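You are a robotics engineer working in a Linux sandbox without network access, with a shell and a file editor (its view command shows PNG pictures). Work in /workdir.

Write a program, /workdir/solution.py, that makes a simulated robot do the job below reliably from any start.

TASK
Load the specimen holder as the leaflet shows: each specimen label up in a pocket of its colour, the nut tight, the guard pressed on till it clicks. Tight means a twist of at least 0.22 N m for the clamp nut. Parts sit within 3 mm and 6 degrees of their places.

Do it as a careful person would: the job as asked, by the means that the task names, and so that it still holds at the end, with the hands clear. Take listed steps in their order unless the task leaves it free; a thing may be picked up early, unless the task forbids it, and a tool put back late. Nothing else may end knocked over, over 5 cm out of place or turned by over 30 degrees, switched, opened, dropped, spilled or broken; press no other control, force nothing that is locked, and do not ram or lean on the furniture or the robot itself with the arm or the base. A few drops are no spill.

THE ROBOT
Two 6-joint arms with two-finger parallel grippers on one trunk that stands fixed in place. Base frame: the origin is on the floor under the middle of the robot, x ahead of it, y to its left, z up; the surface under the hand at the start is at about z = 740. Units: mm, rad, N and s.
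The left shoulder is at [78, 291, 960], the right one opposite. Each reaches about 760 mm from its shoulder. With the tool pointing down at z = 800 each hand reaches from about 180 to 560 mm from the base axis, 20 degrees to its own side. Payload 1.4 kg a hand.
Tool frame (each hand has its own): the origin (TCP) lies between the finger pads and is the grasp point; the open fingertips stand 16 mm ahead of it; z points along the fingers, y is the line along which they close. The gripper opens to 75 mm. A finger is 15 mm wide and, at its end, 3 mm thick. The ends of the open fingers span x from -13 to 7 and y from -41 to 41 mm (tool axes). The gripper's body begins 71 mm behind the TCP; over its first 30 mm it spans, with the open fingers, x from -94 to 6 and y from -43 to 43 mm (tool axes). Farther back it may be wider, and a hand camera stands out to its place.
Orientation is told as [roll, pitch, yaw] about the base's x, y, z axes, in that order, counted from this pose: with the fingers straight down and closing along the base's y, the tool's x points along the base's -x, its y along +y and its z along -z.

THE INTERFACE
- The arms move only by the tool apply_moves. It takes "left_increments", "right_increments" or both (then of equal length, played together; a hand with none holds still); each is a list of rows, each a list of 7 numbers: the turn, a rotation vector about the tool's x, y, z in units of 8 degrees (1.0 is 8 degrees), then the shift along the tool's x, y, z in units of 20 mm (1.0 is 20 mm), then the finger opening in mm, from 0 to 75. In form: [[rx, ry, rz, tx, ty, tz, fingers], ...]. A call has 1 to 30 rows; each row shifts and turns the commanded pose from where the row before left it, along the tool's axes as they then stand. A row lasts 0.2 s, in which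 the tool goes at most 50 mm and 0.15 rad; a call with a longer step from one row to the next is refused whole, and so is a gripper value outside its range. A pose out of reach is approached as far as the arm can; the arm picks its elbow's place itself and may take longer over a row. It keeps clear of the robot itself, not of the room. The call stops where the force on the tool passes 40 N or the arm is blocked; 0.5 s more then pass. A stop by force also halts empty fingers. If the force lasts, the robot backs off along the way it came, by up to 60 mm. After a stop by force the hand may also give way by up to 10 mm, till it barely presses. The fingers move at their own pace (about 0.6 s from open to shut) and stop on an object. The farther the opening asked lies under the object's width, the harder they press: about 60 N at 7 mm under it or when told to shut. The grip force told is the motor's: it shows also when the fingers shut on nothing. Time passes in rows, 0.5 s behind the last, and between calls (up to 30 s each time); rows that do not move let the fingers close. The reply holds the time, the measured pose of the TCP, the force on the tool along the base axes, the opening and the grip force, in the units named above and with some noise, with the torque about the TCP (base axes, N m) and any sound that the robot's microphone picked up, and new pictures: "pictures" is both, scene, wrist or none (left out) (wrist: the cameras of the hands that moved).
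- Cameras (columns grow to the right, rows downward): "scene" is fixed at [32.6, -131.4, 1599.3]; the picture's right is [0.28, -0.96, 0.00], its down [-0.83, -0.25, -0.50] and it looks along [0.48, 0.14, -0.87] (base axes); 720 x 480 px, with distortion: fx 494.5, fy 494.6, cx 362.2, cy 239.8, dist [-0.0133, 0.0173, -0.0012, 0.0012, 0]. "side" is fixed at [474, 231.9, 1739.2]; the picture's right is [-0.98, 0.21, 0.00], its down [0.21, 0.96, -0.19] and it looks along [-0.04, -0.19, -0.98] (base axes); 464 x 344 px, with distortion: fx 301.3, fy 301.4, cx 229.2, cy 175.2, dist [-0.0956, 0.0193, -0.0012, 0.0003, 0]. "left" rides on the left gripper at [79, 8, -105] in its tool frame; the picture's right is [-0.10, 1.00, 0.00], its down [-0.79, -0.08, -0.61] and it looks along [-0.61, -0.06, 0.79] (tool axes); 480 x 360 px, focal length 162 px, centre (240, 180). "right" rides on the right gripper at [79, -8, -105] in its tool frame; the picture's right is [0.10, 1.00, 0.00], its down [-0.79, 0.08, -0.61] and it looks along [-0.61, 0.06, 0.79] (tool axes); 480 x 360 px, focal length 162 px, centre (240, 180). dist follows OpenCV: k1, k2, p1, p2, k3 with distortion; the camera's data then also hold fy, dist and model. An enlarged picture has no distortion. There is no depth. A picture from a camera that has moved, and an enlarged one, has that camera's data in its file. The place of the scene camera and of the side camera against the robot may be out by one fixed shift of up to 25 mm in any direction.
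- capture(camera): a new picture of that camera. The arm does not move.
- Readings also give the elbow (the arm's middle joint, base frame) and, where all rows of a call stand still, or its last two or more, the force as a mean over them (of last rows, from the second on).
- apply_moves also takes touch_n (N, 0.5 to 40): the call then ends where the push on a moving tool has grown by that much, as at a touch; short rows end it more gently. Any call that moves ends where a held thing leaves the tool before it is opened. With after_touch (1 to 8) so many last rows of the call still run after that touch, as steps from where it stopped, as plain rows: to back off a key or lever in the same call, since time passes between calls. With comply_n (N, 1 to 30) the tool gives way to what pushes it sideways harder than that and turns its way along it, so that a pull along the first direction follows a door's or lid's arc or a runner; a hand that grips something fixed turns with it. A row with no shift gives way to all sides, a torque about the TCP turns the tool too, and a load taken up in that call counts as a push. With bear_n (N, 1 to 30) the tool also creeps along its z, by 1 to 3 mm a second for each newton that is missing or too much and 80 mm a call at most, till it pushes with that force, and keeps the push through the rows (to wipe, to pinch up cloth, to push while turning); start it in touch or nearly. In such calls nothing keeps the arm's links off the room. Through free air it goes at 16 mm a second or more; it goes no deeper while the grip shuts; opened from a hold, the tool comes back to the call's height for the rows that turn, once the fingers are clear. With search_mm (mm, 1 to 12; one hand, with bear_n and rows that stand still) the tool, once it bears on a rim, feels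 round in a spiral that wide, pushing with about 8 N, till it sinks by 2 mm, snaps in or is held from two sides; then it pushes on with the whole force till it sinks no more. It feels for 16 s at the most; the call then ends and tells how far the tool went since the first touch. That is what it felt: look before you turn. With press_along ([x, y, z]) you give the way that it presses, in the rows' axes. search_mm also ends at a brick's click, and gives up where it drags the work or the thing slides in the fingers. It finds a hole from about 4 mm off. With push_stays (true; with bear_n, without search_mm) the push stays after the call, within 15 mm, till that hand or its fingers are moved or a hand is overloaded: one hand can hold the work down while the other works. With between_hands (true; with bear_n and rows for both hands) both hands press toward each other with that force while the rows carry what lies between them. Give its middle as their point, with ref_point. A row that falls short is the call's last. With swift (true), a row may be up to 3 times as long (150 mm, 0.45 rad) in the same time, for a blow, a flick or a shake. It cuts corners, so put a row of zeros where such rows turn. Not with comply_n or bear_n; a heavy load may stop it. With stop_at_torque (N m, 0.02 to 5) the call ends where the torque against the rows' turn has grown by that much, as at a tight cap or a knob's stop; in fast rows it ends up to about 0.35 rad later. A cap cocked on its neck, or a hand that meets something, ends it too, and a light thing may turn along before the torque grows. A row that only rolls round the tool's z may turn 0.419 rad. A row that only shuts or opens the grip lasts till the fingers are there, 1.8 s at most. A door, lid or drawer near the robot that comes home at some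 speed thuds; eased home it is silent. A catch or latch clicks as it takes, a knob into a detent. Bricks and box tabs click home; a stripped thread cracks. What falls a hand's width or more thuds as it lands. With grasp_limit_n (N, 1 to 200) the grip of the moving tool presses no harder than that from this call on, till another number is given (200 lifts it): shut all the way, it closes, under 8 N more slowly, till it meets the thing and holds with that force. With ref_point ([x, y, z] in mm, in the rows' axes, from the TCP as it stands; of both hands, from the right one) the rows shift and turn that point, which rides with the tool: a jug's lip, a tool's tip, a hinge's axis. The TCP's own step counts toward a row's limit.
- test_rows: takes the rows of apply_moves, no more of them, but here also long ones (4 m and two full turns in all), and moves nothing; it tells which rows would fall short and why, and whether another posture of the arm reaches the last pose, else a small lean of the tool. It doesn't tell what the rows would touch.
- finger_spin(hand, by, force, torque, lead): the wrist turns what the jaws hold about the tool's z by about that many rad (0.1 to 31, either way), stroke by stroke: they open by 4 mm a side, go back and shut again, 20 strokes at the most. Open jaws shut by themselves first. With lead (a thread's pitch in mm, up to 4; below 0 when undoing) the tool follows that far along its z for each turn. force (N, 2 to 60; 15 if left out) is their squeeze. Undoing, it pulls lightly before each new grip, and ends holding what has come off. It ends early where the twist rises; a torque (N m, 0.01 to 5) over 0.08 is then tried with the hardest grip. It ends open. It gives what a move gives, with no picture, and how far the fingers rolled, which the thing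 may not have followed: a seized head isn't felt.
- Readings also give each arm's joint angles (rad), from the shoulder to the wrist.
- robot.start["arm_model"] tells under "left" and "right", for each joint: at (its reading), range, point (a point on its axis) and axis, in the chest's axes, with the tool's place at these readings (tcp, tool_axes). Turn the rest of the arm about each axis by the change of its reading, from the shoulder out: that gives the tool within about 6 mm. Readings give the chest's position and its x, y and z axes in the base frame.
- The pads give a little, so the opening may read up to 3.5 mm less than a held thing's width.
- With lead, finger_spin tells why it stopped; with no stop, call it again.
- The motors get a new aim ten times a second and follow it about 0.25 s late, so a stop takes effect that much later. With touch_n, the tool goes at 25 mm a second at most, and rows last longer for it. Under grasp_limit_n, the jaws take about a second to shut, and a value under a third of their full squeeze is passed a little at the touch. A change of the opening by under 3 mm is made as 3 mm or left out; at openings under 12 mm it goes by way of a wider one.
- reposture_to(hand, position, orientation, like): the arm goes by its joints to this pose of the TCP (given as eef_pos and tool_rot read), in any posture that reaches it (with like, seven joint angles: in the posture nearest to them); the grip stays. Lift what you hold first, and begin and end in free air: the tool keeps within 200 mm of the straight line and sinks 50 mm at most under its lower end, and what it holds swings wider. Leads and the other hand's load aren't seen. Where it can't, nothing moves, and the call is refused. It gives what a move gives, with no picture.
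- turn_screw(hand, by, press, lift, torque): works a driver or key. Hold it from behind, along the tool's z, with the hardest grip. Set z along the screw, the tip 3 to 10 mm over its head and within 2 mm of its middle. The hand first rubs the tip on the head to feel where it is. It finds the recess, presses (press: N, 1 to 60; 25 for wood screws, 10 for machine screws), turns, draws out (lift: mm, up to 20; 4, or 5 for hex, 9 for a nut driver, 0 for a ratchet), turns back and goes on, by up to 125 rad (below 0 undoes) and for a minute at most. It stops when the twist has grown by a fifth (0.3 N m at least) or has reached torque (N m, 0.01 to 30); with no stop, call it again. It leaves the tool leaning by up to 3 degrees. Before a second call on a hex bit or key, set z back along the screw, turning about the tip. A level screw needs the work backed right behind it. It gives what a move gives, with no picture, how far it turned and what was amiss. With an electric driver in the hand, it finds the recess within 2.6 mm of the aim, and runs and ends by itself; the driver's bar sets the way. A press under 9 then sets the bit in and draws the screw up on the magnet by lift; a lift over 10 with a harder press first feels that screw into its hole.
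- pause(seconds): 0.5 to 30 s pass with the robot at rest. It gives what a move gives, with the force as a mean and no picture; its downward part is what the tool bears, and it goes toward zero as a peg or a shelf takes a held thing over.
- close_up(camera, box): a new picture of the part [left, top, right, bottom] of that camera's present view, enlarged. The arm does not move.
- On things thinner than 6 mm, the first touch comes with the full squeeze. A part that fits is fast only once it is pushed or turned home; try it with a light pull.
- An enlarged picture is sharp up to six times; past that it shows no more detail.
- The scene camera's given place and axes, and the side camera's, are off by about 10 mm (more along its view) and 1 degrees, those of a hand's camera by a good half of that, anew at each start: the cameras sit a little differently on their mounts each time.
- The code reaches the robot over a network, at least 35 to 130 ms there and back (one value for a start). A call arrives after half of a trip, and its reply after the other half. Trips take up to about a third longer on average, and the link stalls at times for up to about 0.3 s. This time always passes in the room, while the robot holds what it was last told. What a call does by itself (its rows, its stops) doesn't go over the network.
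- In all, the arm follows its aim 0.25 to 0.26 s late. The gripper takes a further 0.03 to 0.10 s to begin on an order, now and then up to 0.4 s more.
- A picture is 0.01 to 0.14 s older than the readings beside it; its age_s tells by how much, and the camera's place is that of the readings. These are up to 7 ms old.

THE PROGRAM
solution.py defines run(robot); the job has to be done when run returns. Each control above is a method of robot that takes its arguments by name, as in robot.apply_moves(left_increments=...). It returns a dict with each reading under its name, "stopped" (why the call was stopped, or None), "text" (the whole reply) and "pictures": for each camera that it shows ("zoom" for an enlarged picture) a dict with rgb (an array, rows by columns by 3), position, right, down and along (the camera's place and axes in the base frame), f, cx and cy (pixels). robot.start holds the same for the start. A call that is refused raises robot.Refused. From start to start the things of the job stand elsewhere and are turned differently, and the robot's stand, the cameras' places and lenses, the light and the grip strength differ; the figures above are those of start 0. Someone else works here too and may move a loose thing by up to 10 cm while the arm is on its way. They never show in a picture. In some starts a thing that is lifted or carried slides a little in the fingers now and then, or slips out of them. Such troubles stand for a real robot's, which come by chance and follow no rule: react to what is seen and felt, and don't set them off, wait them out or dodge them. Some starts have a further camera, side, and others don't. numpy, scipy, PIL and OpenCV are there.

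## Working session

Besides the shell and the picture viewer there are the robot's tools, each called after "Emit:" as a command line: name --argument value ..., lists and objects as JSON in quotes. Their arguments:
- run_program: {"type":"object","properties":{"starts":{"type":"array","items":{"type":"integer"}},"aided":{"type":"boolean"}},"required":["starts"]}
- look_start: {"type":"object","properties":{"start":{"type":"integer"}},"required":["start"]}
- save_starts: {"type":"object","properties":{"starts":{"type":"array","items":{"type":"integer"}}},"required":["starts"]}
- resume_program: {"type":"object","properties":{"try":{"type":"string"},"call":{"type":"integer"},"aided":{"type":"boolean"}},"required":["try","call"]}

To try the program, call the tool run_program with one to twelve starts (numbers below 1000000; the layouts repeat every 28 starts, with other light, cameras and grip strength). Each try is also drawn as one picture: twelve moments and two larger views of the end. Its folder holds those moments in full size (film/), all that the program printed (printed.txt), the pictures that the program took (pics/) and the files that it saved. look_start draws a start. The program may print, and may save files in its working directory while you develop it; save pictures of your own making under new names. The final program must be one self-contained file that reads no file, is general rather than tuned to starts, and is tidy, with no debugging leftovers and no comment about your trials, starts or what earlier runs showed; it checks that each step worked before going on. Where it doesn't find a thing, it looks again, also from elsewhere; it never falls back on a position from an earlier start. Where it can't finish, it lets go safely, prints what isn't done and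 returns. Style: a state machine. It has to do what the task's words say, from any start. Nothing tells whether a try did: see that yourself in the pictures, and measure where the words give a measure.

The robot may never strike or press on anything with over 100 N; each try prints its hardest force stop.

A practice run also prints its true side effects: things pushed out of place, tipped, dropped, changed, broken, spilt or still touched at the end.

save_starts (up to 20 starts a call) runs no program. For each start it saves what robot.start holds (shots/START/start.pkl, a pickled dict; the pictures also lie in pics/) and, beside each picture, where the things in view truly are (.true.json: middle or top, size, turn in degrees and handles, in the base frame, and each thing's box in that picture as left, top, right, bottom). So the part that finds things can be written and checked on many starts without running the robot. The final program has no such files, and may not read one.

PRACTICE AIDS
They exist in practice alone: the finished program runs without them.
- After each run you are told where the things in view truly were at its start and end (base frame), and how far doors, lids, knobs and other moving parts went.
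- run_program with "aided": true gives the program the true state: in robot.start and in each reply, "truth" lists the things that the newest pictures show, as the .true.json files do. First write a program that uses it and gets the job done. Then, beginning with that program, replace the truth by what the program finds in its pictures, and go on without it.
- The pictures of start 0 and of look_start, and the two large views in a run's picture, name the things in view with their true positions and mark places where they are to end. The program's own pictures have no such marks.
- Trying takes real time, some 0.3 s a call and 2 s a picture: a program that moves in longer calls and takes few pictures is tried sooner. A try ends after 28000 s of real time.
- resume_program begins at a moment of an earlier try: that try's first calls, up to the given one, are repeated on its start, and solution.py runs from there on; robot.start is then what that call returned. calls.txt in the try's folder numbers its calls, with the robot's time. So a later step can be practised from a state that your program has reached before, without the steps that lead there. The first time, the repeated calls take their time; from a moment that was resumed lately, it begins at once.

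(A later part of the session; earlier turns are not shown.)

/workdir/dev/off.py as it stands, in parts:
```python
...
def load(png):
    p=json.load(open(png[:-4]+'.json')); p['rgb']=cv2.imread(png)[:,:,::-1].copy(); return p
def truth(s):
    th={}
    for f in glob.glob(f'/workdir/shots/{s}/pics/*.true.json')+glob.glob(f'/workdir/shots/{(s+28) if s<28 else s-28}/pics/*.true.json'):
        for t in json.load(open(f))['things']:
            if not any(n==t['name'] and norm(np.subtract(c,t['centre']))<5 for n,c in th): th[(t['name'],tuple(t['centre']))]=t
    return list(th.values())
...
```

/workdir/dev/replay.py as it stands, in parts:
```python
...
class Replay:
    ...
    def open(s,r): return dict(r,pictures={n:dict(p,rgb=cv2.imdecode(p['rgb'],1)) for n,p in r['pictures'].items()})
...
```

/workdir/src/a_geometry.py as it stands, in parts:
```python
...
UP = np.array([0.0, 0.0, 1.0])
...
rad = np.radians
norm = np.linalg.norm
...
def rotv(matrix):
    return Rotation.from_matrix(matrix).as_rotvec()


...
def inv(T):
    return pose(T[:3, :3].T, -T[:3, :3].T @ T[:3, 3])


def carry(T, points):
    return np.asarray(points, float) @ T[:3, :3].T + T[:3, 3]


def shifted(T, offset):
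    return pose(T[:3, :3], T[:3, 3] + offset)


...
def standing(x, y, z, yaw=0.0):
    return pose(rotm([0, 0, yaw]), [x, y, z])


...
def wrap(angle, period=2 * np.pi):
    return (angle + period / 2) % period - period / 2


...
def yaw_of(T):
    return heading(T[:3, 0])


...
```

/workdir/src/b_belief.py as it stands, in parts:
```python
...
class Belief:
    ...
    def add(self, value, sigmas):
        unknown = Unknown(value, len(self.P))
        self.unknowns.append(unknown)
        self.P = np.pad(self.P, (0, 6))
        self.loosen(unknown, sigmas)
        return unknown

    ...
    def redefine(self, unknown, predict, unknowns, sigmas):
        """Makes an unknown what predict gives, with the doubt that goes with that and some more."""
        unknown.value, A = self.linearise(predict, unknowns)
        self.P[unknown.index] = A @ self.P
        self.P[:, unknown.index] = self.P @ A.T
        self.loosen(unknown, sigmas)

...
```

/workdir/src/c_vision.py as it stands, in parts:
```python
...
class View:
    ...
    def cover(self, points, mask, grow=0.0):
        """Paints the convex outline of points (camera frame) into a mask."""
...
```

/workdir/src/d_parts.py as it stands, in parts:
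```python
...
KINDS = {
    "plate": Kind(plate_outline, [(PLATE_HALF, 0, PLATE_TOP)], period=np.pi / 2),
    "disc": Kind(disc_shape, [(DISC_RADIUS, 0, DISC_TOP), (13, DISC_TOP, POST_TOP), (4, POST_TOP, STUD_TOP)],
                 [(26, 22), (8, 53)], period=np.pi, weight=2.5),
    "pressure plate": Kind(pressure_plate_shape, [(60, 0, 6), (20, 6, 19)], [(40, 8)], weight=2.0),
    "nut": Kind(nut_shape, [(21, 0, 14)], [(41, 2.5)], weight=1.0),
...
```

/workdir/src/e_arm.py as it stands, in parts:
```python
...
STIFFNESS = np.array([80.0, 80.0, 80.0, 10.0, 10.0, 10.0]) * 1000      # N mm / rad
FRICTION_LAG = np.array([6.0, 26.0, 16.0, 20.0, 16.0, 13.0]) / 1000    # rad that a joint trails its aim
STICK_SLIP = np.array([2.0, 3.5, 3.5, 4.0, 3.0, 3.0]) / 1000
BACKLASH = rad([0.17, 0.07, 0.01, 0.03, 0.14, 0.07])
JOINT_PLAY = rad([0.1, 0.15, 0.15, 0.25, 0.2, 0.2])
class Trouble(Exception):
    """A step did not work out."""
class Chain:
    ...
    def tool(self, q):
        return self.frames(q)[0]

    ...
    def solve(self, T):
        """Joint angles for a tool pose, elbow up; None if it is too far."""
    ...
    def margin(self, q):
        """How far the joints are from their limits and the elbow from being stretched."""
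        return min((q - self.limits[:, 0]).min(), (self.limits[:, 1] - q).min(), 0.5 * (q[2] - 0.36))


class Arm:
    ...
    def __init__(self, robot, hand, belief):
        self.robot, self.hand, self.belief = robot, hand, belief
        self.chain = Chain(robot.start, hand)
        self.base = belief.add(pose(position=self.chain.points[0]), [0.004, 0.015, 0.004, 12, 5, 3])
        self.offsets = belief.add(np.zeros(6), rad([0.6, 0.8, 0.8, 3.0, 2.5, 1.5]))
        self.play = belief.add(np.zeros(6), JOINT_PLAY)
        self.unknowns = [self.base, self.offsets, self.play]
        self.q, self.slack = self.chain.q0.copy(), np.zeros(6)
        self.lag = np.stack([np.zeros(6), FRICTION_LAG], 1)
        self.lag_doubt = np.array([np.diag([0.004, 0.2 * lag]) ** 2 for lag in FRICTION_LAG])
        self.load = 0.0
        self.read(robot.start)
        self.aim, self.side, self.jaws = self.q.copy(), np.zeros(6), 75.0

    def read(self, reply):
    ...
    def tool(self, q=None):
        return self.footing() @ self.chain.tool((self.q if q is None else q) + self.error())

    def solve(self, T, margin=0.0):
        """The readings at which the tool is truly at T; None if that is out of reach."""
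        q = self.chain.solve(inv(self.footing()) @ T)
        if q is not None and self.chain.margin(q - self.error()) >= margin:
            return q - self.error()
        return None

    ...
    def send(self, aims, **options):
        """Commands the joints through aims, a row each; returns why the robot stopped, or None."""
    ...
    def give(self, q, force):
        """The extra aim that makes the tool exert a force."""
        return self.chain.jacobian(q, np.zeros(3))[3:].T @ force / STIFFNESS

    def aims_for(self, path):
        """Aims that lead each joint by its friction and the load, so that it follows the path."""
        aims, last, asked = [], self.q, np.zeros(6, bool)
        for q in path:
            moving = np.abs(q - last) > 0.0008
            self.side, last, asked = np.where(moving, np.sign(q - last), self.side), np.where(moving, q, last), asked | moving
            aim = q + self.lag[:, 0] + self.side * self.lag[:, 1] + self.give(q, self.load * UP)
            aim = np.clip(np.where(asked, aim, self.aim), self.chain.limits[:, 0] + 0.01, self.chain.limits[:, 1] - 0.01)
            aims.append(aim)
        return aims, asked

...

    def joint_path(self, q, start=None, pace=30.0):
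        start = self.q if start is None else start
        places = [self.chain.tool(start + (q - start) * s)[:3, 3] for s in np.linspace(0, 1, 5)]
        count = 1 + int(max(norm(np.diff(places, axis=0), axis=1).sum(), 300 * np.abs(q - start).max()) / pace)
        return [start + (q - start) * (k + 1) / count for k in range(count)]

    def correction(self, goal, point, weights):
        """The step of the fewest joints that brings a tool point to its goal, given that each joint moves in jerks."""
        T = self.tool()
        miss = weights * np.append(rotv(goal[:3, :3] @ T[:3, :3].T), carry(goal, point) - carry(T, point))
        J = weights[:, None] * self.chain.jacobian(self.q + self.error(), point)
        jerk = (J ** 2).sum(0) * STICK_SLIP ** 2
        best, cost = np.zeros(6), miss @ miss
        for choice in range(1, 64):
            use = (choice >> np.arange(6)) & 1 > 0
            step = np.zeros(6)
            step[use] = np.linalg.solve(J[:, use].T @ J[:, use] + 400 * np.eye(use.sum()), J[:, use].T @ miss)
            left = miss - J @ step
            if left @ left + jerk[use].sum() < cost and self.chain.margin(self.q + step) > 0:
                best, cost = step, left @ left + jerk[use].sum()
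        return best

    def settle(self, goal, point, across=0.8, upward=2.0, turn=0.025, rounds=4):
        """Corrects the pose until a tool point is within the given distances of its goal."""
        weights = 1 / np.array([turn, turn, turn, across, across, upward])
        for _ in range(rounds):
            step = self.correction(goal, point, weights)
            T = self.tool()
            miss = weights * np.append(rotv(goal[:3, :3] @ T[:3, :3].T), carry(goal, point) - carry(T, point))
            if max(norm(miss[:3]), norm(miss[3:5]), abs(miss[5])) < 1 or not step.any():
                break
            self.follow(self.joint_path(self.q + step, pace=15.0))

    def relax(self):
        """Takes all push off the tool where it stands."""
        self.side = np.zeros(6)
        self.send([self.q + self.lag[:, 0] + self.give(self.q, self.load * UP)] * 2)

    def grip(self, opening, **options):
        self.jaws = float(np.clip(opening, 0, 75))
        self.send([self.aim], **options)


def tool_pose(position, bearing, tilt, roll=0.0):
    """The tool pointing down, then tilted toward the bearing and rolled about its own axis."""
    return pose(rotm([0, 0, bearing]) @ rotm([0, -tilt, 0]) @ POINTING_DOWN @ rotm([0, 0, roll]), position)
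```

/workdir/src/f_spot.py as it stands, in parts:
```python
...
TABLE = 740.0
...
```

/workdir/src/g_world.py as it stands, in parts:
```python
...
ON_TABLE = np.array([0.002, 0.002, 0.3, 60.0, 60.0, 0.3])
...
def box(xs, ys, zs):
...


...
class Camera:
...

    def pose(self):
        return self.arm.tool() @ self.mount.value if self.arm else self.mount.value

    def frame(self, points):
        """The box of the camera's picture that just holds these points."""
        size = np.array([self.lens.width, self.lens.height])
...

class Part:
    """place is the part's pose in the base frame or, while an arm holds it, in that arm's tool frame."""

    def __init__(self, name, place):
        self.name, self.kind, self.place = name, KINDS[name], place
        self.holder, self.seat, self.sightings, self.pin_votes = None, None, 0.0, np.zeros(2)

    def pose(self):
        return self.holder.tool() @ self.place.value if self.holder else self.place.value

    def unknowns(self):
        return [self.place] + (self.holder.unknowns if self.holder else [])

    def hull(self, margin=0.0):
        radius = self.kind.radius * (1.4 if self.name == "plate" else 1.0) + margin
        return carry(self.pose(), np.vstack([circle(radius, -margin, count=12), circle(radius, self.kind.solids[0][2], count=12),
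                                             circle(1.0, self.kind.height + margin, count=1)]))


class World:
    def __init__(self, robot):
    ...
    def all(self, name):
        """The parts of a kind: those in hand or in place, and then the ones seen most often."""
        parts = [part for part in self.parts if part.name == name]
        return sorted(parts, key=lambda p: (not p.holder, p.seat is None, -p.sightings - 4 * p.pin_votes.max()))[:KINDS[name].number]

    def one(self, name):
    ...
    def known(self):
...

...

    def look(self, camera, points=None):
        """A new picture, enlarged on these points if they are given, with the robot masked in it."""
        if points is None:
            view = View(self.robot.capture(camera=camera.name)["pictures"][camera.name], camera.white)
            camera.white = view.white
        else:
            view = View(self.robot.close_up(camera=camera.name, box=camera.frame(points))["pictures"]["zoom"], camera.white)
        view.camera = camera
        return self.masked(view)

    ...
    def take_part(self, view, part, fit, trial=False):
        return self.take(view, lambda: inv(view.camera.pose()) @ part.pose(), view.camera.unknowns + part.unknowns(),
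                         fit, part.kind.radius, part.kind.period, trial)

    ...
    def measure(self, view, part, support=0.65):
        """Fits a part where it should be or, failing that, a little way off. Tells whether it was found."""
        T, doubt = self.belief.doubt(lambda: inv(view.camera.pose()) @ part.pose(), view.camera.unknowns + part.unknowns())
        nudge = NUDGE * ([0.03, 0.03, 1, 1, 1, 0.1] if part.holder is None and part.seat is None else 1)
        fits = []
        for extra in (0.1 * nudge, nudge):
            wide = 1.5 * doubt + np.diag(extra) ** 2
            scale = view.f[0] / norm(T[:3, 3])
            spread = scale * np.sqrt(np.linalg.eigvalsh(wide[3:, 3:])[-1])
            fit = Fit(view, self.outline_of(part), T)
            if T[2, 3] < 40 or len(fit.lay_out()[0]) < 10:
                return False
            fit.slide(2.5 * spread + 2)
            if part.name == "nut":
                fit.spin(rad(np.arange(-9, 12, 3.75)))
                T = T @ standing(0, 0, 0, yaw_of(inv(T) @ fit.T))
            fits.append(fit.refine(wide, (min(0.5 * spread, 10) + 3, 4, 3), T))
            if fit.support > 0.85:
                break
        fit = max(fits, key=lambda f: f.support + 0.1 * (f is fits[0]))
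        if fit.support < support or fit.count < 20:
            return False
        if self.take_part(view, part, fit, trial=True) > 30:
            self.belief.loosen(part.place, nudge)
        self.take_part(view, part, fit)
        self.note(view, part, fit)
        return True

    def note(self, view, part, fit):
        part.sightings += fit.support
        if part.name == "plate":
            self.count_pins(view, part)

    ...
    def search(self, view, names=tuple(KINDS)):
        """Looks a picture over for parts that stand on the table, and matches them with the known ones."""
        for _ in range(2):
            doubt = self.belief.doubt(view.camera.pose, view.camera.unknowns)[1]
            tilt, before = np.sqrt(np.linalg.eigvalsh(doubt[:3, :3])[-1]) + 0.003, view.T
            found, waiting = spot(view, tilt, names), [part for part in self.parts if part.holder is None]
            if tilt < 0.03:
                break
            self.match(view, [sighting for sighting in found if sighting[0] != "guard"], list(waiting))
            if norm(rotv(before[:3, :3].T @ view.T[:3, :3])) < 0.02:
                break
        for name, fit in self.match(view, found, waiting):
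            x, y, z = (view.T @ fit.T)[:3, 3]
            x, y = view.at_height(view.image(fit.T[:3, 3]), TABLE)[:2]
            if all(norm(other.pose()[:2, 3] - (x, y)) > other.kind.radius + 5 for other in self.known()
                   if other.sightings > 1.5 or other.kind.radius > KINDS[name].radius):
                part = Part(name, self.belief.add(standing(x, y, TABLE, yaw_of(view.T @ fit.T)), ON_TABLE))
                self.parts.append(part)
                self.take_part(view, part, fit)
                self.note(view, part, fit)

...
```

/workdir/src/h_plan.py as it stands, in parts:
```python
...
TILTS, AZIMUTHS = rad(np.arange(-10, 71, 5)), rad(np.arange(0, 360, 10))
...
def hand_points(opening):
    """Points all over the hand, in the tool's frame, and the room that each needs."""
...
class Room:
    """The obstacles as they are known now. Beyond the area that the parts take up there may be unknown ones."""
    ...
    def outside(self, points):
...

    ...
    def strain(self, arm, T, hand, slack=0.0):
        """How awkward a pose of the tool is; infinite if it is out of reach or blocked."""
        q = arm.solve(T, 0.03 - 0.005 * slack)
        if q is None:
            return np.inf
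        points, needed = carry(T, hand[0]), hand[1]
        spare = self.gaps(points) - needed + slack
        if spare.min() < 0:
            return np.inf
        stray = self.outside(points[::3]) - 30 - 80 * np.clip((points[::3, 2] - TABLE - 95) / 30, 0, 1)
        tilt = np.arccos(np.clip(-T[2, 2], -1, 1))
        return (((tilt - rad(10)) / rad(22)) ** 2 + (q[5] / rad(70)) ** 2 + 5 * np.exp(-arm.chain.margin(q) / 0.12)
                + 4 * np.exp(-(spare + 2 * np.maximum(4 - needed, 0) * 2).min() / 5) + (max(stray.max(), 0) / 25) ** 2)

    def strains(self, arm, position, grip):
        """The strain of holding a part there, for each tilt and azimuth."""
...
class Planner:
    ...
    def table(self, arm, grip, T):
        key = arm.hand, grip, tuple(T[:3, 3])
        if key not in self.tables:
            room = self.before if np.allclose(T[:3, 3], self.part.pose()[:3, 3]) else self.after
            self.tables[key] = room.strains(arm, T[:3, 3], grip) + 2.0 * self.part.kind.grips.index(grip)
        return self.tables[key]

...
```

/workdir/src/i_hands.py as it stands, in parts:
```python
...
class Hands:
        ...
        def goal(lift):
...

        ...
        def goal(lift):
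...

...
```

```bash
cd /workdir && cat dev/plan_eval.py dev/fake.py dev/layouts.py tools/stats.py; python - <<'E'
import json
t=json.load(open('/workdir/shots/15/pics/000_scene.true.json'))
print(json.dumps(t)[:2500])
E
```

```text
exec(open('/workdir/dev/off.py').read())
from multiprocessing import Pool
NAME={'loading plate':'plate','holder disc':'disc','black specimen':'black','green specimen':'green','red specimen':'red','pressure plate':'pressure plate','clamp nut':'nut','thread guard':'guard'}
class R: pass
def one(s):
    r=R(); r.start=pickle.load(open(f'/workdir/shots/{s}/start.pkl','rb')); w=World(r); t0=time.process_time()
    for t in truth(s):
        if t['name'] in NAME: w.parts.append(Part(NAME[t['name']],w.belief.add(standing(*t['centre'][:2],TABLE,rad(t['yaw']-90)),ON_TABLE)))
    plate=w.one('plate').pose(); D=plate@standing(0,0,16); out=[]; free=list(POCKETS)
    for name in ['disc','black','green','red','pressure plate','nut','guard']:
        for p in w.all(name):
            for n in range(4):
                seats=[D] if name=='disc' else [D@standing(*c,2) for k,c in free if k==name] if name in TINT else [D@standing(0,0,{'pressure plate':26,'nut':45,'guard':59}[name])]
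                m=Planner(w,p).plan(seats,6+4*n)
                if not np.isfinite(m.cost): out.append(f'{name[:3]}:NONE({min(norm((p.pose()[:3,3]-a.chain.points[0])[:2]) for a in w.arms.values()):.0f})'); p.place.value=seats[0]; break
                out.append(f"{name[:3]}{'' if m.final else '>'}{m.arm.hand[0].upper()}{np.degrees(m.tilt):.0f}{'s' if m.grip[0]==8 else ''}/{m.cost:.0f}")
                p.place.value=m.target
                if m.final: free=[(k,c) for k,c in free if norm((D@standing(*c,2)-m.target)[:3,3])>1]; break
    return f'{s} '+' '.join(out)+f' ({time.process_time()-t0:.0f}s)'
if __name__=='__main__':
    cv2.setNumThreads(1)
    for l in Pool(2).map(one,range(20)): print(l)
# kinematic stand-in robot for syntax checks
import pickle,sys,numpy as np
sys.path.insert(0,'/workdir/dev'); import kin
from scipy.spatial.transform import Rotation as Rot
class Fake:
    class Refused(Exception): pass
    def __init__(s,n):
        s.start=pickle.load(open(f'/workdir/shots/{n}/start.pkl','rb')); s.ch={h:kin.Chain(s.start,h) for h in('left','right')}
        s.T={h:kin.read_pose(s.start,h) for h in s.ch}; s.q={h:s.ch[h].q0.copy() for h in s.ch}; s.g={h:75 for h in s.ch}; s.calls=0
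    def reply(s,**k):
        s.calls+=1; assert s.calls<5000
        r=dict(stopped=None,text='',t=0,pictures={},**k)
        for h in s.ch:
            T=s.ch[h].fk(s.q[h]); r[h+'_eef_pos']=T[:3,3].round(1).tolist(); r[h+'_tool_rot']=Rot.from_matrix(T[:3,:3]@kin.DOWN).as_euler('xyz').round(3).tolist()
            r[h+'_joint angles']=np.insert(s.q[h],2,0).round(3).tolist(); r[h+'_opening']=s.g[h]; r[h+'_ft_force']=[0,0,0]; r[h+'_grip_force']=0; r[h+'_wrist_torque']=[0,0,0]
        return r
    def apply_moves(s,**k):
        for h in s.ch:
            rows=k.get(h+'_increments',[]); assert len(rows)<=30
            for r in rows:
                v=np.radians(8)*np.array(r[:3]); t=20*np.array(r[3:6]); assert np.linalg.norm(v)<=.15 and np.linalg.norm(t)<=50,r
                s.T[h]=s.T[h]@kin.pose(kin.rotm(v),t); s.g[h]=r[6]; a=s.ch[h].solve(s.T[h]); assert a is not None
                b=np.array([6,27,16,21,16,13])/1e3; s.q[h]=np.clip(s.q[h],a-b,a+b)
        return s.reply()
    def reposture_to(s,hand,position,orientation,like=None):
        s.T[hand]=kin.pose(Rot.from_euler('xyz',orientation).as_matrix()@kin.DOWN,position); return s.reply()
    def capture(s,camera):
        r=s.reply(); r['pictures']={camera:s.start['pictures'][camera]}; return r
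    def close_up(s,camera,box):
        r=s.reply(); r['pictures']={'zoom':s.start['pictures'][camera]}; return r
if __name__=='__main__':
    import os; os.chdir('/tmp'); g={}; exec(compile(open('/workdir/solution.py').read(),'solution.py','exec'),g); g['run'](Fake(int(sys.argv[1])))
exec(open('/workdir/dev/off.py').read())
NAME={'loading plate':'plate','holder disc':'disc','black specimen':'black','green specimen':'green','red specimen':'red','pressure plate':'pressure plate','clamp nut':'nut','thread guard':'guard'}
COL={'plate':(120,70,40),'disc':(150,150,150),'black':(0,0,0),'green':(0,160,0),'red':(0,0,220),'pressure plate':(200,200,200),'nut':(0,180,220),'guard':(160,0,160)}
ims=[]
for s in range(20):
    k=0.3; im=np.full((300,390,3),255,np.uint8)
    P=lambda x,y:(int((650-y)*k),int((950-x)*k))
    for t in truth(s):
        c=t['centre']; n=NAME.get(t['name'])
        if n=='plate' or n is None:
            R=rotm([0,0,rad(t['yaw'])])[:2,:2]; h=np.array(t['size'][:2])/2
            if t['tilt']>45: h=np.array([7,29])
            q=np.array([P(*(c[:2]+R@(h*[a,b]))) for a,b in((1,1),(1,-1),(-1,-1),(-1,1))]); cv2.polylines(im,[q],True,COL.get(n,(0,120,255)),1)
            if n: 
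                for w in(-1,1): cv2.circle(im,P(*(c[:2]+R@[0,65*w])),2,(0,0,0),-1)
        else:
            cv2.circle(im,P(*c[:2]),int(KINDS[n].radius*k),COL[n],-1)
            if n=='disc':
                R=rotm([0,0,rad(t['yaw'])])[:2,:2]
                for w in(-1,1): cv2.circle(im,P(*(c[:2]+R@[0,65*w])),2,(0,0,0),-1)
    for y in(-300,300):
        cv2.circle(im,P(60,y),4,(255,0,0),-1)
        for r in(485,650): cv2.circle(im,P(60,y),int(r*k),(255,200,200),1)
    cv2.putText(im,str(s),(5,20),0,0.6,(0,0,0)); cv2.rectangle(im,(0,0),(389,299),(0,0,0)); ims.append(im)
sheet(ims,cols=5)
import pickle, json, glob, numpy as np, os
np.set_printoptions(precision=2, suppress=True, linewidth=200)
def truth(s):
    th={}
    for f in glob.glob(f'shots/{s}/pics/*.true.json'):
        for t in json.load(open(f))['things']:
            th[(t['name'],tuple(t['centre']))]=t
    return list(th.values())
if __name__=='__main__':
  for s in sorted(int(x) for x in os.listdir('shots')):
    st=pickle.load(open(f'shots/{s}/start.pkl','rb'))
    th=truth(s)
    p=st['pictures']
    print(s, list(p), 'scene',np.array(p['scene']['position']),p['scene']['f'],p['scene']['rgb'].shape[:2],'side',np.array(p['side']['position']) if 'side' in p else None, 'hf',p['left']['f'],p['right']['f'], p['left']['rgb'].shape[:2], 'chest',st['chest position'], st['left_eef_pos'], st['right_eef_pos'])
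    print('    ', '; '.join(f"{t['name'][:7]} {int(t['centre'][0])},{int(t['centre'][1])}"+(f",{int(t['foot_top_z'][0])},y{int(t['yaw'])}" if 'load' in t['name'] or 'disc' in t['name'] else '')+(f" TILT{t['tilt']}" if t['tilt'] and 'plug' not in t['name'] else '') for t in sorted(th,key=lambda t:t['name']) if 'plug' not in t['name']))
{"time_s": 0.0, "things": [{"name": "loading plate", "centre": [451.0, 61.0, 753.0], "size": [170.0, 170.0, 26.0], "yaw": -94.0, "tilt": 0, "foot_top_z": [740.0, 766.0], "box": [335, 193, 461, 302]}, {"name": "holder disc", "centre": [506.0, 288.0, 774.0], "size": [150.0, 150.0, 68.0], "yaw": 178.0, "tilt": 0, "foot_top_z": [740.0, 808.0], "box": [436, 145, 512, 206]}, {"name": "black specimen", "centre": [430.0, -87.0, 752.0], "size": [30.0, 30.0, 24.0], "yaw": 83.0, "tilt": 0, "foot_top_z": [740.0, 764.0], "box": [340, 292, 358, 314]}, {"name": "green specimen", "centre": [411.0, -139.0, 752.0], "size": [30.0, 30.0, 24.0], "yaw": -156.0, "tilt": 0, "foot_top_z": [740.0, 764.0], "box": [314, 311, 333, 334]}, {"name": "red specimen", "centre": [479.0, -302.0, 752.0], "size": [30.0, 30.0, 24.0], "yaw": 30.0, "tilt": 0, "foot_top_z": [740.0, 764.0], "box": [297, 418, 318, 443]}, {"name": "black specimen", "centre": [457.0, -203.0, 752.0], "size": [30.0, 30.0, 24.0], "yaw": -153.0, "tilt": 0, "foot_top_z": [740.0, 764.0], "box": [319, 356, 339, 379]}, {"name": "green specimen", "centre": [379.0, -235.0, 752.0], "size": [30.0, 30.0, 24.0], "yaw": -117.0, "tilt": 0, "foot_top_z": [740.0, 764.0], "box": [265, 350, 286, 374]}, {"name": "red specimen", "centre": [263.0, -128.0, 752.0], "size": [30.0, 30.0, 24.0], "yaw": 135.0, "tilt": 0, "foot_top_z": [740.0, 764.0], "box": [245, 269, 263, 291]}, {"name": "pressure plate", "centre": [303.0, 244.0,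 749.0], "size": [120.0, 114.0, 19.0], "yaw": -175.0, "tilt": 0, "foot_top_z": [740.0, 759.0], "box": [345, 132, 404, 176]}, {"name": "clamp nut", "centre": [308.0, -21.0, 747.0], "size": [42.0, 40.0, 14.0], "yaw": 78.0, "tilt": 0, "foot_top_z": [740.0, 754.0], "box": [297, 236, 321, 258]}, {"name": "thread guard", "centre": [287.0, 41.0, 750.0], "size": [24.0, 24.0, 21.0], "yaw": -2.0, "tilt": 0, "foot_top_z": [740.0, 761.0], "box": [310, 210, 323, 226]}, {"name": "red plug", "centre": [260.0, -353.0, 747.0], "size": [14.0, 14.0, 58.0], "yaw": 90.0, "tilt": 90, "foot_top_z": [740.0, 754.0], "box": [156, 375, 183, 409]}, {"name": "black plug", "centre": [364.0, -373.0, 747.0], "size": [14.0, 14.0, 58.0], "yaw": 90.0, "tilt": 90, "foot_top_z": [740.0, 754.0], "box": [202, 419, 229, 455]}, {"name": "blue plug", "centre": [416.0, -403.0, 747.0], "size": [14.0, 14.0, 58.0], "yaw": 90.0, "tilt": 90, "foot_top_z": [740.0, 754.0], "box": [221, 454, 245, 483]}, {"name": "yellow plug", "centre": [312.0, -473.0, 747.0], "size": [14
```

```bash
cd /workdir && cat > /tmp/rect.py <<'E'
exec(open('/workdir/dev/off.py').read())
NAME={'loading plate':'plate','holder disc':'disc','black specimen':'black','green specimen':'green','red specimen':'red','pressure plate':'pressure plate','clamp nut':'nut','thread guard':'guard'}
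class R: pass
for s in range(20):
    r=R(); r.start=pickle.load(open(f'/workdir/shots/{s}/start.pkl','rb')); w=World(r)
    for t in truth(s):
        if t['name'] in NAME: w.parts.append(Part(NAME[t['name']],w.belief.add(standing(*t['centre'][:2],TABLE,rad(t['yaw']-90)),ON_TABLE)))
    room=Room(w); out=[]
    for t in truth(s):
        if t['name'] in('rectifier','leaflet'):
            T=standing(*t['centre'],rad(t['yaw'])); h=np.array(t['size'])/2
            g=np.linspace(-1,1,40); P=carry(T,box(g*h[0],g*h[1],[0]))
            d=sorted((norm(P[:,:2]-p.pose()[:2,3],axis=1).min()-p.kind.radius,p.name) for p in w.parts)
            out.append(f"{t['name']} {t['size']} hull {room.outside(P).min():.0f} near {d[0][1]} {d[0][0]:.0f} {d[1][1]} {d[1][0]:.0f}")
    print(s,' | '.join(out))
E
python /tmp/rect.py; cat dev/off.py
```

```text
0 rectifier [180.0, 160.0, 103.0] hull 60 near black 59 black 140
1 rectifier [180.0, 160.0, 103.0] hull 88 near green 91 nut 152
2 rectifier [180.0, 160.0, 103.0] hull 52 near red 66 black 100
3 rectifier [180.0, 160.0, 103.0] hull 54 near black 54 red 142
4 
5 rectifier [180.0, 160.0, 103.0] hull 98 near green 99 green 178
6 rectifier [180.0, 160.0, 103.0] hull 53 near red 54 red 88 | leaflet [420.0, 193.0, 265.0] hull 36 near disc 49 green 58
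7 rectifier [180.0, 160.0, 103.0] hull 154 near black 159 black 161
8 rectifier [180.0, 160.0, 103.0] hull 78 near red 78 red 80
9 rectifier [180.0, 160.0, 103.0] hull 123 near guard 124 red 185
10 rectifier [180.0, 160.0, 103.0] hull 60 near red 60 guard 119 | leaflet [420.0, 193.0, 265.0] hull 14 near plate 48 disc 56
11 rectifier [180.0, 160.0, 103.0] hull 109 near guard 109 red 187 | leaflet [420.0, 193.0, 265.0] hull 13 near plate 47 red 125
12 rectifier [180.0, 160.0, 103.0] hull 39 near red 44 green 103
13 rectifier [180.0, 160.0, 103.0] hull 74 near black 75 black 205 | leaflet [420.0, 193.0, 265.0] hull 36 near red 36 black 49
14 rectifier [180.0, 160.0, 103.0] hull 154 near green 154 green 175 | leaflet [420.0, 193.0, 265.0] hull 39 near black 39 disc 73
15 leaflet [420.0, 193.0, 265.0] hull 46 near disc 67 plate 80 | rectifier [180.0, 160.0, 103.0] hull 31 near red 31 black 132
16 rectifier [180.0, 160.0, 103.0] hull 70 near red 71 red 181
17 rectifier [180.0, 160.0, 103.0] hull 117 near nut 117 black 142 | leaflet [420.0, 193.0, 265.0] hull 32 near guard 32 plate 97
18 
19 rectifier [180.0, 160.0, 103.0] hull 127 near black 137 black 226
import sys, json, glob, pickle, os
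for _f in sorted(glob.glob('/workdir/src/*.py')):
    exec(compile(open(_f).read(), _f, 'exec'))
np.set_printoptions(precision=2, suppress=True, linewidth=200)
def load(png):
    p=json.load(open(png[:-4]+'.json')); p['rgb']=cv2.imread(png)[:,:,::-1].copy(); return p
def truth(s):
    th={}
    for f in glob.glob(f'/workdir/shots/{s}/pics/*.true.json')+glob.glob(f'/workdir/shots/{(s+28) if s<28 else s-28}/pics/*.true.json'):
        for t in json.load(open(f))['things']:
            if not any(n==t['name'] and norm(np.subtract(c,t['centre']))<5 for n,c in th): th[(t['name'],tuple(t['centre']))]=t
    return list(th.values())
def draw(view,fits,k=2,gamma=0.7):
    im=(255*(view.rgb[:,:,::-1]/255.)**gamma).astype(np.uint8); im=np.ascontiguousarray(im)
    im[view.hidden>0]=(im[view.hidden>0]*0.75+np.array([60,0,0])).astype(np.uint8)
    im=cv2.resize(im,None,fx=k,fy=k,interpolation=cv2.INTER_CUBIC)
    for f in fits:
        if not hasattr(f,'rows'): continue
        uv=view.image(carry(f.T,f.rows[:,:3]))
        for p,ok in zip(uv,f.found):
            cv2.circle(im,tuple(np.rint(((p+0.5)*k-0.5)*8).astype(int)),int(4+3*k),(255,255,0) if ok else (255,0,255),-1,cv2.LINE_AA,3)
    return im
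def sheet(ims,out='/tmp/m1.png',cols=3):
    h=max(i.shape[0] for i in ims); w=max(i.shape[1] for i in ims); rows=(len(ims)+cols-1)//cols
    M=np.zeros((h*rows,w*cols,3),np.uint8)
    for k,i in enumerate(ims): M[(k//cols)*h:(k//cols)*h+i.shape[0],(k%cols)*w:(k%cols)*w+i.shape[1]]=i
    cv2.imwrite(out,M)
def free_fit(items, make, p0, names, rounds=4, reach=6):
    """items: list of (view,T); make(p)->shape. fits shared params and poses"""
    p=np.array(p0,float); Ts=[T for _,T in items]
    for rnd in range(rounds):
        data=[]
        for (v,_),T in zip(items,Ts):
            f=Fit(v,make(p),T); o=Outline(inv(T)[:3,3]); make(p)(o); allr=np.vstack(o.rows)
            rows,px,n=f.lay_out(); idx=np.array([np.argmin(np.abs(allr-r).sum(1)) for r in rows]); sh=v.shows(px)
            pl,st=f.candidates(rows,px,n,max(2,reach/(1+rnd))); b=np.argmax(st/(1+(pl/3)**2),1); pl=pl[np.arange(len(b)),b]; st=st[np.arange(len(b)),b]
            k=sh&(st>0); data.append((idx[k],(px+pl[:,None]*n)[k],n[k],o.eye,len(allr)))
        def res(x):
            out=[]
            for i,((v,_),T,(idx,e,n,eye,L)) in enumerate(zip(items,Ts,data)):
                d=x[len(p)+6*i:][:6]; o=Outline(eye); make(x[:len(p)])(o); allr=np.vstack(o.rows)
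                if len(allr)!=L: return np.full(sum(len(q[0])+6 for q in data)+len(p),10.)
                out+= [((v.image(carry(T@pose(rotm(d[:3]),d[3:]),allr[idx,:3]))-e)*n).sum(1), d*[1,1,1,.01,.01,.01]]
            return np.concatenate(out+[(x[:len(p)]-p0)*0.05])
        s=least_squares(res,np.r_[p,np.zeros(6*len(items))],loss='cauchy',f_scale=0.6,x_scale='jac',max_nfev=30); p=s.x[:len(p)]
        Ts=[T@pose(rotm(d[:3]),d[3:]) for T,d in zip(Ts,s.x[len(p):].reshape(-1,6))]
    print(', '.join(f'{n}={x:.2f}' for n,x in zip(names.split(),p)),'med res',np.median(np.abs(s.fun)).round(2))
    return p,Ts
```

```bash
cd /workdir && cat > /tmp/reach.py <<'E'
exec(open('/workdir/dev/off.py').read())
class R: pass
r=R(); r.start=pickle.load(open(f'/workdir/shots/3/start.pkl','rb')); w=World(r); a=w.arms['left']; c=a.chain
print(np.abs(c.links),np.degrees(c.limits), c.points[0],c.points[1], 'straight q3', c.q0[2]-np.angle(c.links[1]/c.links[2]))
H=hand_points(10)[0]
for z in (3,6,12,22,53,62):
    out=[]
    for tilt in range(30,91,5):
        best=None
        for d in np.arange(850,400,-2.0):
            T=tool_pose([60+d,300,TABLE+z],0,rad(tilt)); T=shifted(T,-T[:3,:3]@[7,0,16])
            q=a.solve(T,0.02)
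            if q is not None: best=d; break
        P=carry(T,H); low=P[H[:,2]<-60,2].min()-TABLE
        out.append(f"{tilt}:{best and int(best)}({low:.0f})")
    print(z,' '.join(out))
for s in (3,8,17,18):
    print(s,[(t['name'],t['centre'][:2],t['yaw']) for t in truth(s) if t['name'] in('holder disc','loading plate','thread guard')])
E
python /tmp/reach.py
```

```text
[960.21 264.02 252.22  74.06] [[-148.  173.]
 [ -88.  118.]
 [   2.  175.]
 [ -88.   88.]
 [   2.  178.]
 [-118.  118.]] [ 59.9 300.  919.1] [ 74.7 286.5 960. ] straight q3 0.24009474505597206
3 30:616(64) 35:638(53) 40:660(42) 45:678(30) 50:696(18) 55:714(4) 60:728(-11) 65:740(-26) 70:750(-41) 75:758(-55) 80:762(-69) 85:764(-82) 90:762(-95)
6 30:616(67) 35:638(56) 40:660(45) 45:678(33) 50:698(21) 55:714(7) 60:728(-8) 65:740(-23) 70:750(-38) 75:758(-52) 80:764(-66) 85:764(-79) 90:764(-92)
12 30:616(73) 35:638(62) 40:658(51) 45:678(39) 50:698(27) 55:714(13) 60:728(-2) 65:742(-17) 70:752(-32) 75:760(-46) 80:764(-60) 85:766(-73) 90:766(-86)
22 30:616(83) 35:638(72) 40:658(61) 45:678(49) 50:698(37) 55:714(23) 60:730(8) 65:742(-7) 70:754(-22) 75:762(-36) 80:766(-50) 85:770(-63) 90:768(-76)
53 30:612(114) 35:634(103) 40:656(92) 45:676(80) 50:696(68) 55:714(54) 60:730(39) 65:744(24) 70:756(9) 75:766(-5) 80:772(-19) 85:776(-32) 90:776(-45)
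62 30:610(123) 35:632(112) 40:654(101) 45:676(89) 50:696(77) 55:714(63) 60:730(48) 65:744(33) 70:756(18) 75:766(4) 80:774(-10) 85:778(-23) 90:778(-36)
3 [('loading plate', [607.0, -92.0], 47.0), ('holder disc', [792.0, 133.0], -44.0), ('thread guard', [363.0, -48.0], 6.0)]
8 [('loading plate', [583.0, -60.0], -135.0), ('holder disc', [776.0, 44.0], 151.0), ('thread guard', [420.0, -71.0], 164.0)]
17 [('loading plate', [567.0, -10.0], -119.0), ('holder disc', [745.0, 168.0], -81.0), ('thread guard', [723.0, -46.0], 149.0)]
18 [('loading plate', [559.0, 23.0], -96.0), ('holder disc', [524.0, 247.0], 86.0), ('thread guard', [691.0, 49.0], -136.0)]
```

```bash
cd /workdir && python dev/layouts.py
```

```text
(no output)
```

View /tmp/m1.png

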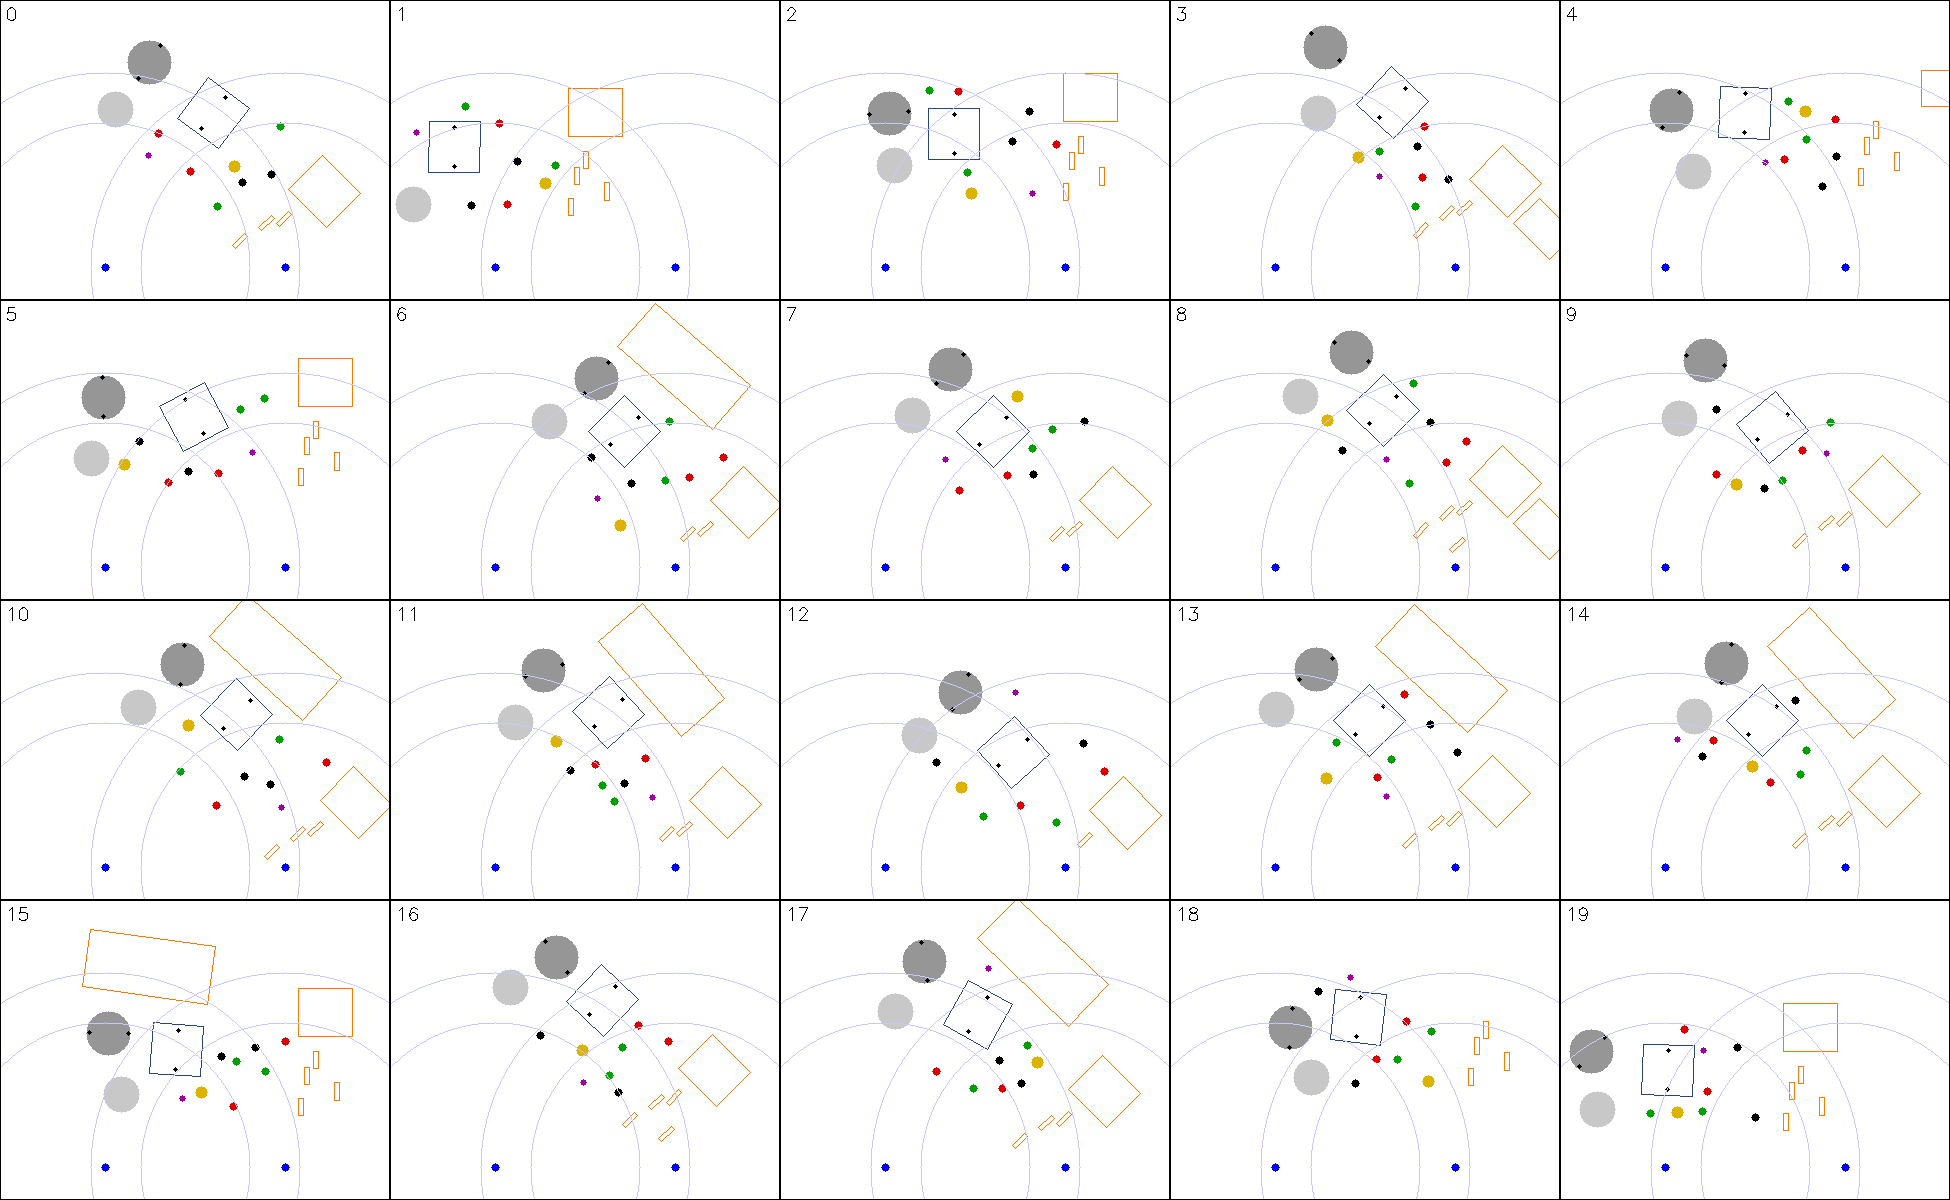

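```bash
cd /workdir && cp -r src /tmp/src_ctx3 && python - <<'E'
import re
def sub(f,a,b,n=1):
    s=open(f).read(); assert s.count(a)>=1,(f,a); open(f,'w').write(s.replace(a,b) if n==0 else s.replace(a,b,n))
f='src/e_arm.py'
sub(f,'''FRICTION_LAG = np.array([6.0, 26.0, 16.0, 20.0, 16.0, 13.0]) / 1000    # rad that a joint trails its aim
STICK_SLIP = np.array([2.0, 3.5, 3.5, 4.0, 3.0, 3.0]) / 1000
''','''FRICTION_LAG = np.array([4.5, 10.0, 17.0, 20.5, 15.0, 13.0]) / 1000    # rad that a joint trails its aim
RIPPLE = np.array([3.0, 4.5, 5.0, 3.0, 2.0, 2.3]) / 1000               # how that varies from place to place
STICK_SLIP = np.array([1.5, 2.8, 5.0, 4.0, 2.0, 2.2]) / 1000
''')
sub(f,'''        self.lag = np.stack([np.zeros(6), FRICTION_LAG], 1)
        self.lag_doubt = np.array([np.diag([0.004, 0.2 * lag]) ** 2 for lag in FRICTION_LAG])
''','''        self.lag = np.zeros((6, 3))
        self.lag_doubt = np.array([np.diag([0.003, 0.001 + 0.12 * lag, ripple]) ** 2 for lag, ripple in zip(FRICTION_LAG, RIPPLE)])
''')
sub(f,'''    def solve(self, T, margin=0.0):
        """The readings''','''    def pose(self):
        return self.tool()

    def solve(self, T, margin=0.0):
        """The readings''')
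s=open(f).read()
a=s.index('    def aims_for'); b=s.index('    def joint_path')
s=s[:a]+'''    def lead(self, q):
        """How far the aims must be ahead of the joints, for the friction and the load. The shoulder's friction grows with the reach."""
        lever = self.give(q, UP)
        lead = self.load * lever + self.lag[:, 0] + self.side * (FRICTION_LAG + self.lag[:, 1]) + self.lag[:, 2]
        lead[1] += (1.3 - 3.9 * self.side[1]) * lever[1] - 0.0035
        return lead

    def aims_for(self, path):
        """Aims with which the joints follow the path, and which of them it moves."""
        aims, last, asked = [], self.q, np.zeros(6, bool)
        keep = np.exp(-norm(path[-1] - self.q) / 0.5)
        self.lag[:, 2] *= keep
        self.lag_doubt *= np.outer([1, 1, keep], [1, 1, keep])
        self.lag_doubt[:, 2, 2] += (1 - keep ** 2) * RIPPLE ** 2
        for q in path:
            moving = np.abs(q - last) > 0.0008
            self.side, last, asked = np.where(moving, np.sign(q - last), self.side), np.where(moving, q, last), asked | moving
            aims.append(np.clip(np.where(asked, q + self.lead(q), self.aim), *(self.chain.limits + [0.01, -0.01]).T))
        return aims, asked

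    def follow(self, path):
        """Moves through free air along a path of joint angles, and learns the friction from it."""
        aims, asked = self.aims_for(path)
        easing = [self.aim + share * (aims[0] - self.aim) for share in (0.55, 0.75, 0.9)] if len(path) < 3 else []
        stopped = self.send(easing + aims + aims[-1:] * 3)
        if stopped:
            raise Trouble(f"the {self.hand} arm was stopped: {stopped}")
        surprise = self.aim - self.q - self.lead(self.q)
        for j in np.flatnonzero(asked):
            h, P = np.array([1.0, self.side[j], 1.0]), self.lag_doubt[j]
            gain = P @ h / max(h @ P @ h + STICK_SLIP[j] ** 2, surprise[j] ** 2 / 4)
            self.lag[j] += gain * surprise[j]
            P -= np.outer(gain, h @ P)

'''+s[b:]
s=s.replace('''        jerk = (J ** 2).sum(0) * STICK_SLIP ** 2
''','')
s=s.replace('''            left = miss - J @ step
            if left @ left + jerk[use].sum() < cost and self.chain.margin(self.q + step) > 0:
                best, cost = step, left @ left + jerk[use].sum()
''','''            jerks = STICK_SLIP * use * np.where(step * self.side < 0, [1, 1, 2.2, 1.6, 1, 1], 1)
            left = np.sum((miss - J @ step) ** 2) + np.sum((J * jerks) ** 2)
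            if left < cost and self.chain.margin(self.q + step) > 0:
                best, cost = step, left
''')
a=s.index('    def settle'); b=s.index('    def grip')
s=s[:a]+'''    def settle(self, goal, point, across=0.8, upward=2.0, turn=0.025, rounds=4):
        """Corrects the pose until a tool point is within the given distances of its goal; returns what is left."""
        weights = 1 / np.array([turn, turn, turn, across, across, upward])
        for _ in range(rounds):
            step = self.correction(goal, point, weights)
            miss = weights * self.miss(goal, point)
            if max(norm(miss[:3]), norm(miss[3:5]), abs(miss[5])) < 1 or not step.any():
                break
            self.follow(self.joint_path(self.q + step, pace=15.0))
        return self.miss(goal, point)[3:]

    def relax(self):
        """Takes all push off the tool where it stands."""
        self.side = np.zeros(6)
        self.send([self.q + self.lead(self.q)] * 2)

'''+s[b:]
s=s.replace('''    def correction(self''','''    def miss(self, goal, point):
        T = self.tool()
        return np.append(rotv(goal[:3, :3] @ T[:3, :3].T), carry(goal, point) - carry(T, point))

    def correction(self''')
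s=s.replace('''        T = self.tool()
        miss = weights * np.append(rotv(goal[:3, :3] @ T[:3, :3].T), carry(goal, point) - carry(T, point))
        J =''','''        miss = weights * self.miss(goal, point)
        J =''')
open(f,'w').write(s)
sub('src/d_parts.py','period=np.pi, weight=2.5','period=np.pi, weight=4.5')
sub('src/d_parts.py','[(40, 8)], weight=2.0','[(40, 8)], weight=2.5')

f='src/g_world.py'
s=open(f).read()
a=s.index('class Part:'); b=s.index('    def hull')
s=s[:a]+'''class Part:
    """place is the part's pose on its parent: the arm that holds it, the part that it sits on, or None for the table."""

    def __init__(self, name, place):
        self.name, self.kind, self.place = name, KINDS[name], place
        self.parent, self.grip, self.lost, self.failed_moves = None, None, False, []
        self.sightings, self.pin_votes = 0.0, np.zeros(2)

    @property
    def held(self):
        return isinstance(self.parent, Arm)

    @property
    def unknowns(self):
        return [self.place] + (self.parent.unknowns if self.parent else [])

    def pose(self):
        return self.parent.pose() @ self.place.value if self.parent else self.place.value

'''+s[b:]
s=s.replace('''        parts = [part for part in self.parts if part.name == name]
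        return sorted(parts, key=lambda p: (not p.holder, p.seat is None, -p.sightings - 4 * p.pin_votes.max()))[:KINDS[name].number]
''','''        parts = [part for part in self.parts if part.name == name and not part.lost]
        return sorted(parts, key=lambda p: (p.parent is None, -p.sightings - 4 * p.pin_votes.max()))[:KINDS[name].number]
''')
s=s.replace('''    def look(self, camera''','''    def attach(self, part, parent, sigmas, adjust=lambda T: T):
        """Hands a part over to a new parent; adjust tells how that changes its pose on the parent."""
        self.belief.redefine(part.place, lambda: adjust(inv(parent.pose()) @ part.pose() if parent else part.pose()),
                             part.unknowns + (parent.unknowns if parent else []), sigmas)
        part.parent = parent

    def lose(self, part):
        """Takes a part to be anywhere on the table round about, until it is seen again."""
        T = part.pose()
        self.attach(part, None, ON_TABLE, lambda _: standing(T[0, 3], T[1, 3], TABLE, yaw_of(T)))
        part.lost, part.sightings = True, 0.0

    def look(self, camera''')
s=s.replace('part.unknowns()','part.unknowns')
s=s.replace("if part.holder is None and part.seat is None else 1","if part.parent is None else 1")
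s=s.replace("[part for part in self.parts if part.holder is None]","[part for part in self.parts if part.parent is None]")
s=s.replace('''        part.sightings += fit.support
''','''        part.sightings, part.lost = part.sightings + fit.support, False
''')
s=s.replace('''        for _ in range(2):
            doubt = self.belief.doubt(view.camera.pose''','''        for part in self.known():
            if part.held:
                view.cover(carry(inv(view.T), part.hull(3.0)), view.hidden, 2.0)
        for _ in range(2):
            doubt = self.belief.doubt(view.camera.pose''')
s=s.replace('''            x, y, z = (view.T @ fit.T)[:3, 3]
''','')
open(f,'w').write(s)
f='src/h_plan.py'
sub(f,"if part.holder is None]","if not part.held]")
sub(f,"self.outside(points[::3]) - 30 - 80","self.outside(points[::3]) - 18 - 92")
sub(f,"(max(stray.max(), 0) / 25) ** 2","(max(stray.max(), 0) / 10) ** 2")
sub(f,'''            room = self.before if np.allclose(T[:3, 3], self.part.pose()[:3, 3]) else self.after
            self.tables[key] = room.strains(arm, T[:3, 3], grip) + 2.0 * self.part.kind.grips.index(grip)
''','''            here = np.allclose(T[:3, 3], self.part.pose()[:3, 3])
            table = (self.before if here else self.after).strains(arm, T[:3, 3], grip) + 2.0 * self.part.kind.grips.index(grip)
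            for move in self.part.failed_moves:
                if here and move.arm is arm:
                    table += 6 * np.exp(-((TILTS[:, None] - move.tilt) / 0.25) ** 2 - (wrap(AZIMUTHS - move.azimuth) / 0.6) ** 2)
            self.tables[key] = table
''')
E
sed -n 1,30p dev/replay.py
```

```text
# python dev/replay.py RUN [solution]: replays a recorded try through solution.py; overlays go to /tmp/rp
import pickle,sys,os,cv2,shutil
class Replay:
    class Refused(Exception): pass
    def __init__(s,run):
        s.log=pickle.load(open(f'/workdir/runs/{run}/rec.pkl','rb')); s.i=0; s.start=s.open(s.log[0][2])
    def open(s,r): return dict(r,pictures={n:dict(p,rgb=cv2.imdecode(p['rgb'],1)) for n,p in r['pictures'].items()})
    def __getattr__(s,name):
        def call(**k):
            s.i+=1
            if s.i>=len(s.log) or s.log[s.i][0]!=name: raise SystemExit(f'replay diverged at call {s.i}: {name}')
            return s.open(s.log[s.i][2])
        return call
if __name__=='__main__':
    shutil.rmtree('/tmp/rp',ignore_errors=True); os.makedirs('/tmp/rp'); os.chdir('/tmp/rp'); g={}
    f=sys.argv[2] if len(sys.argv)>2 else '/workdir/solution.py'
    exec(compile(open(f).read(),f,'exec'),g); g['run'](Replay(sys.argv[1]))
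```

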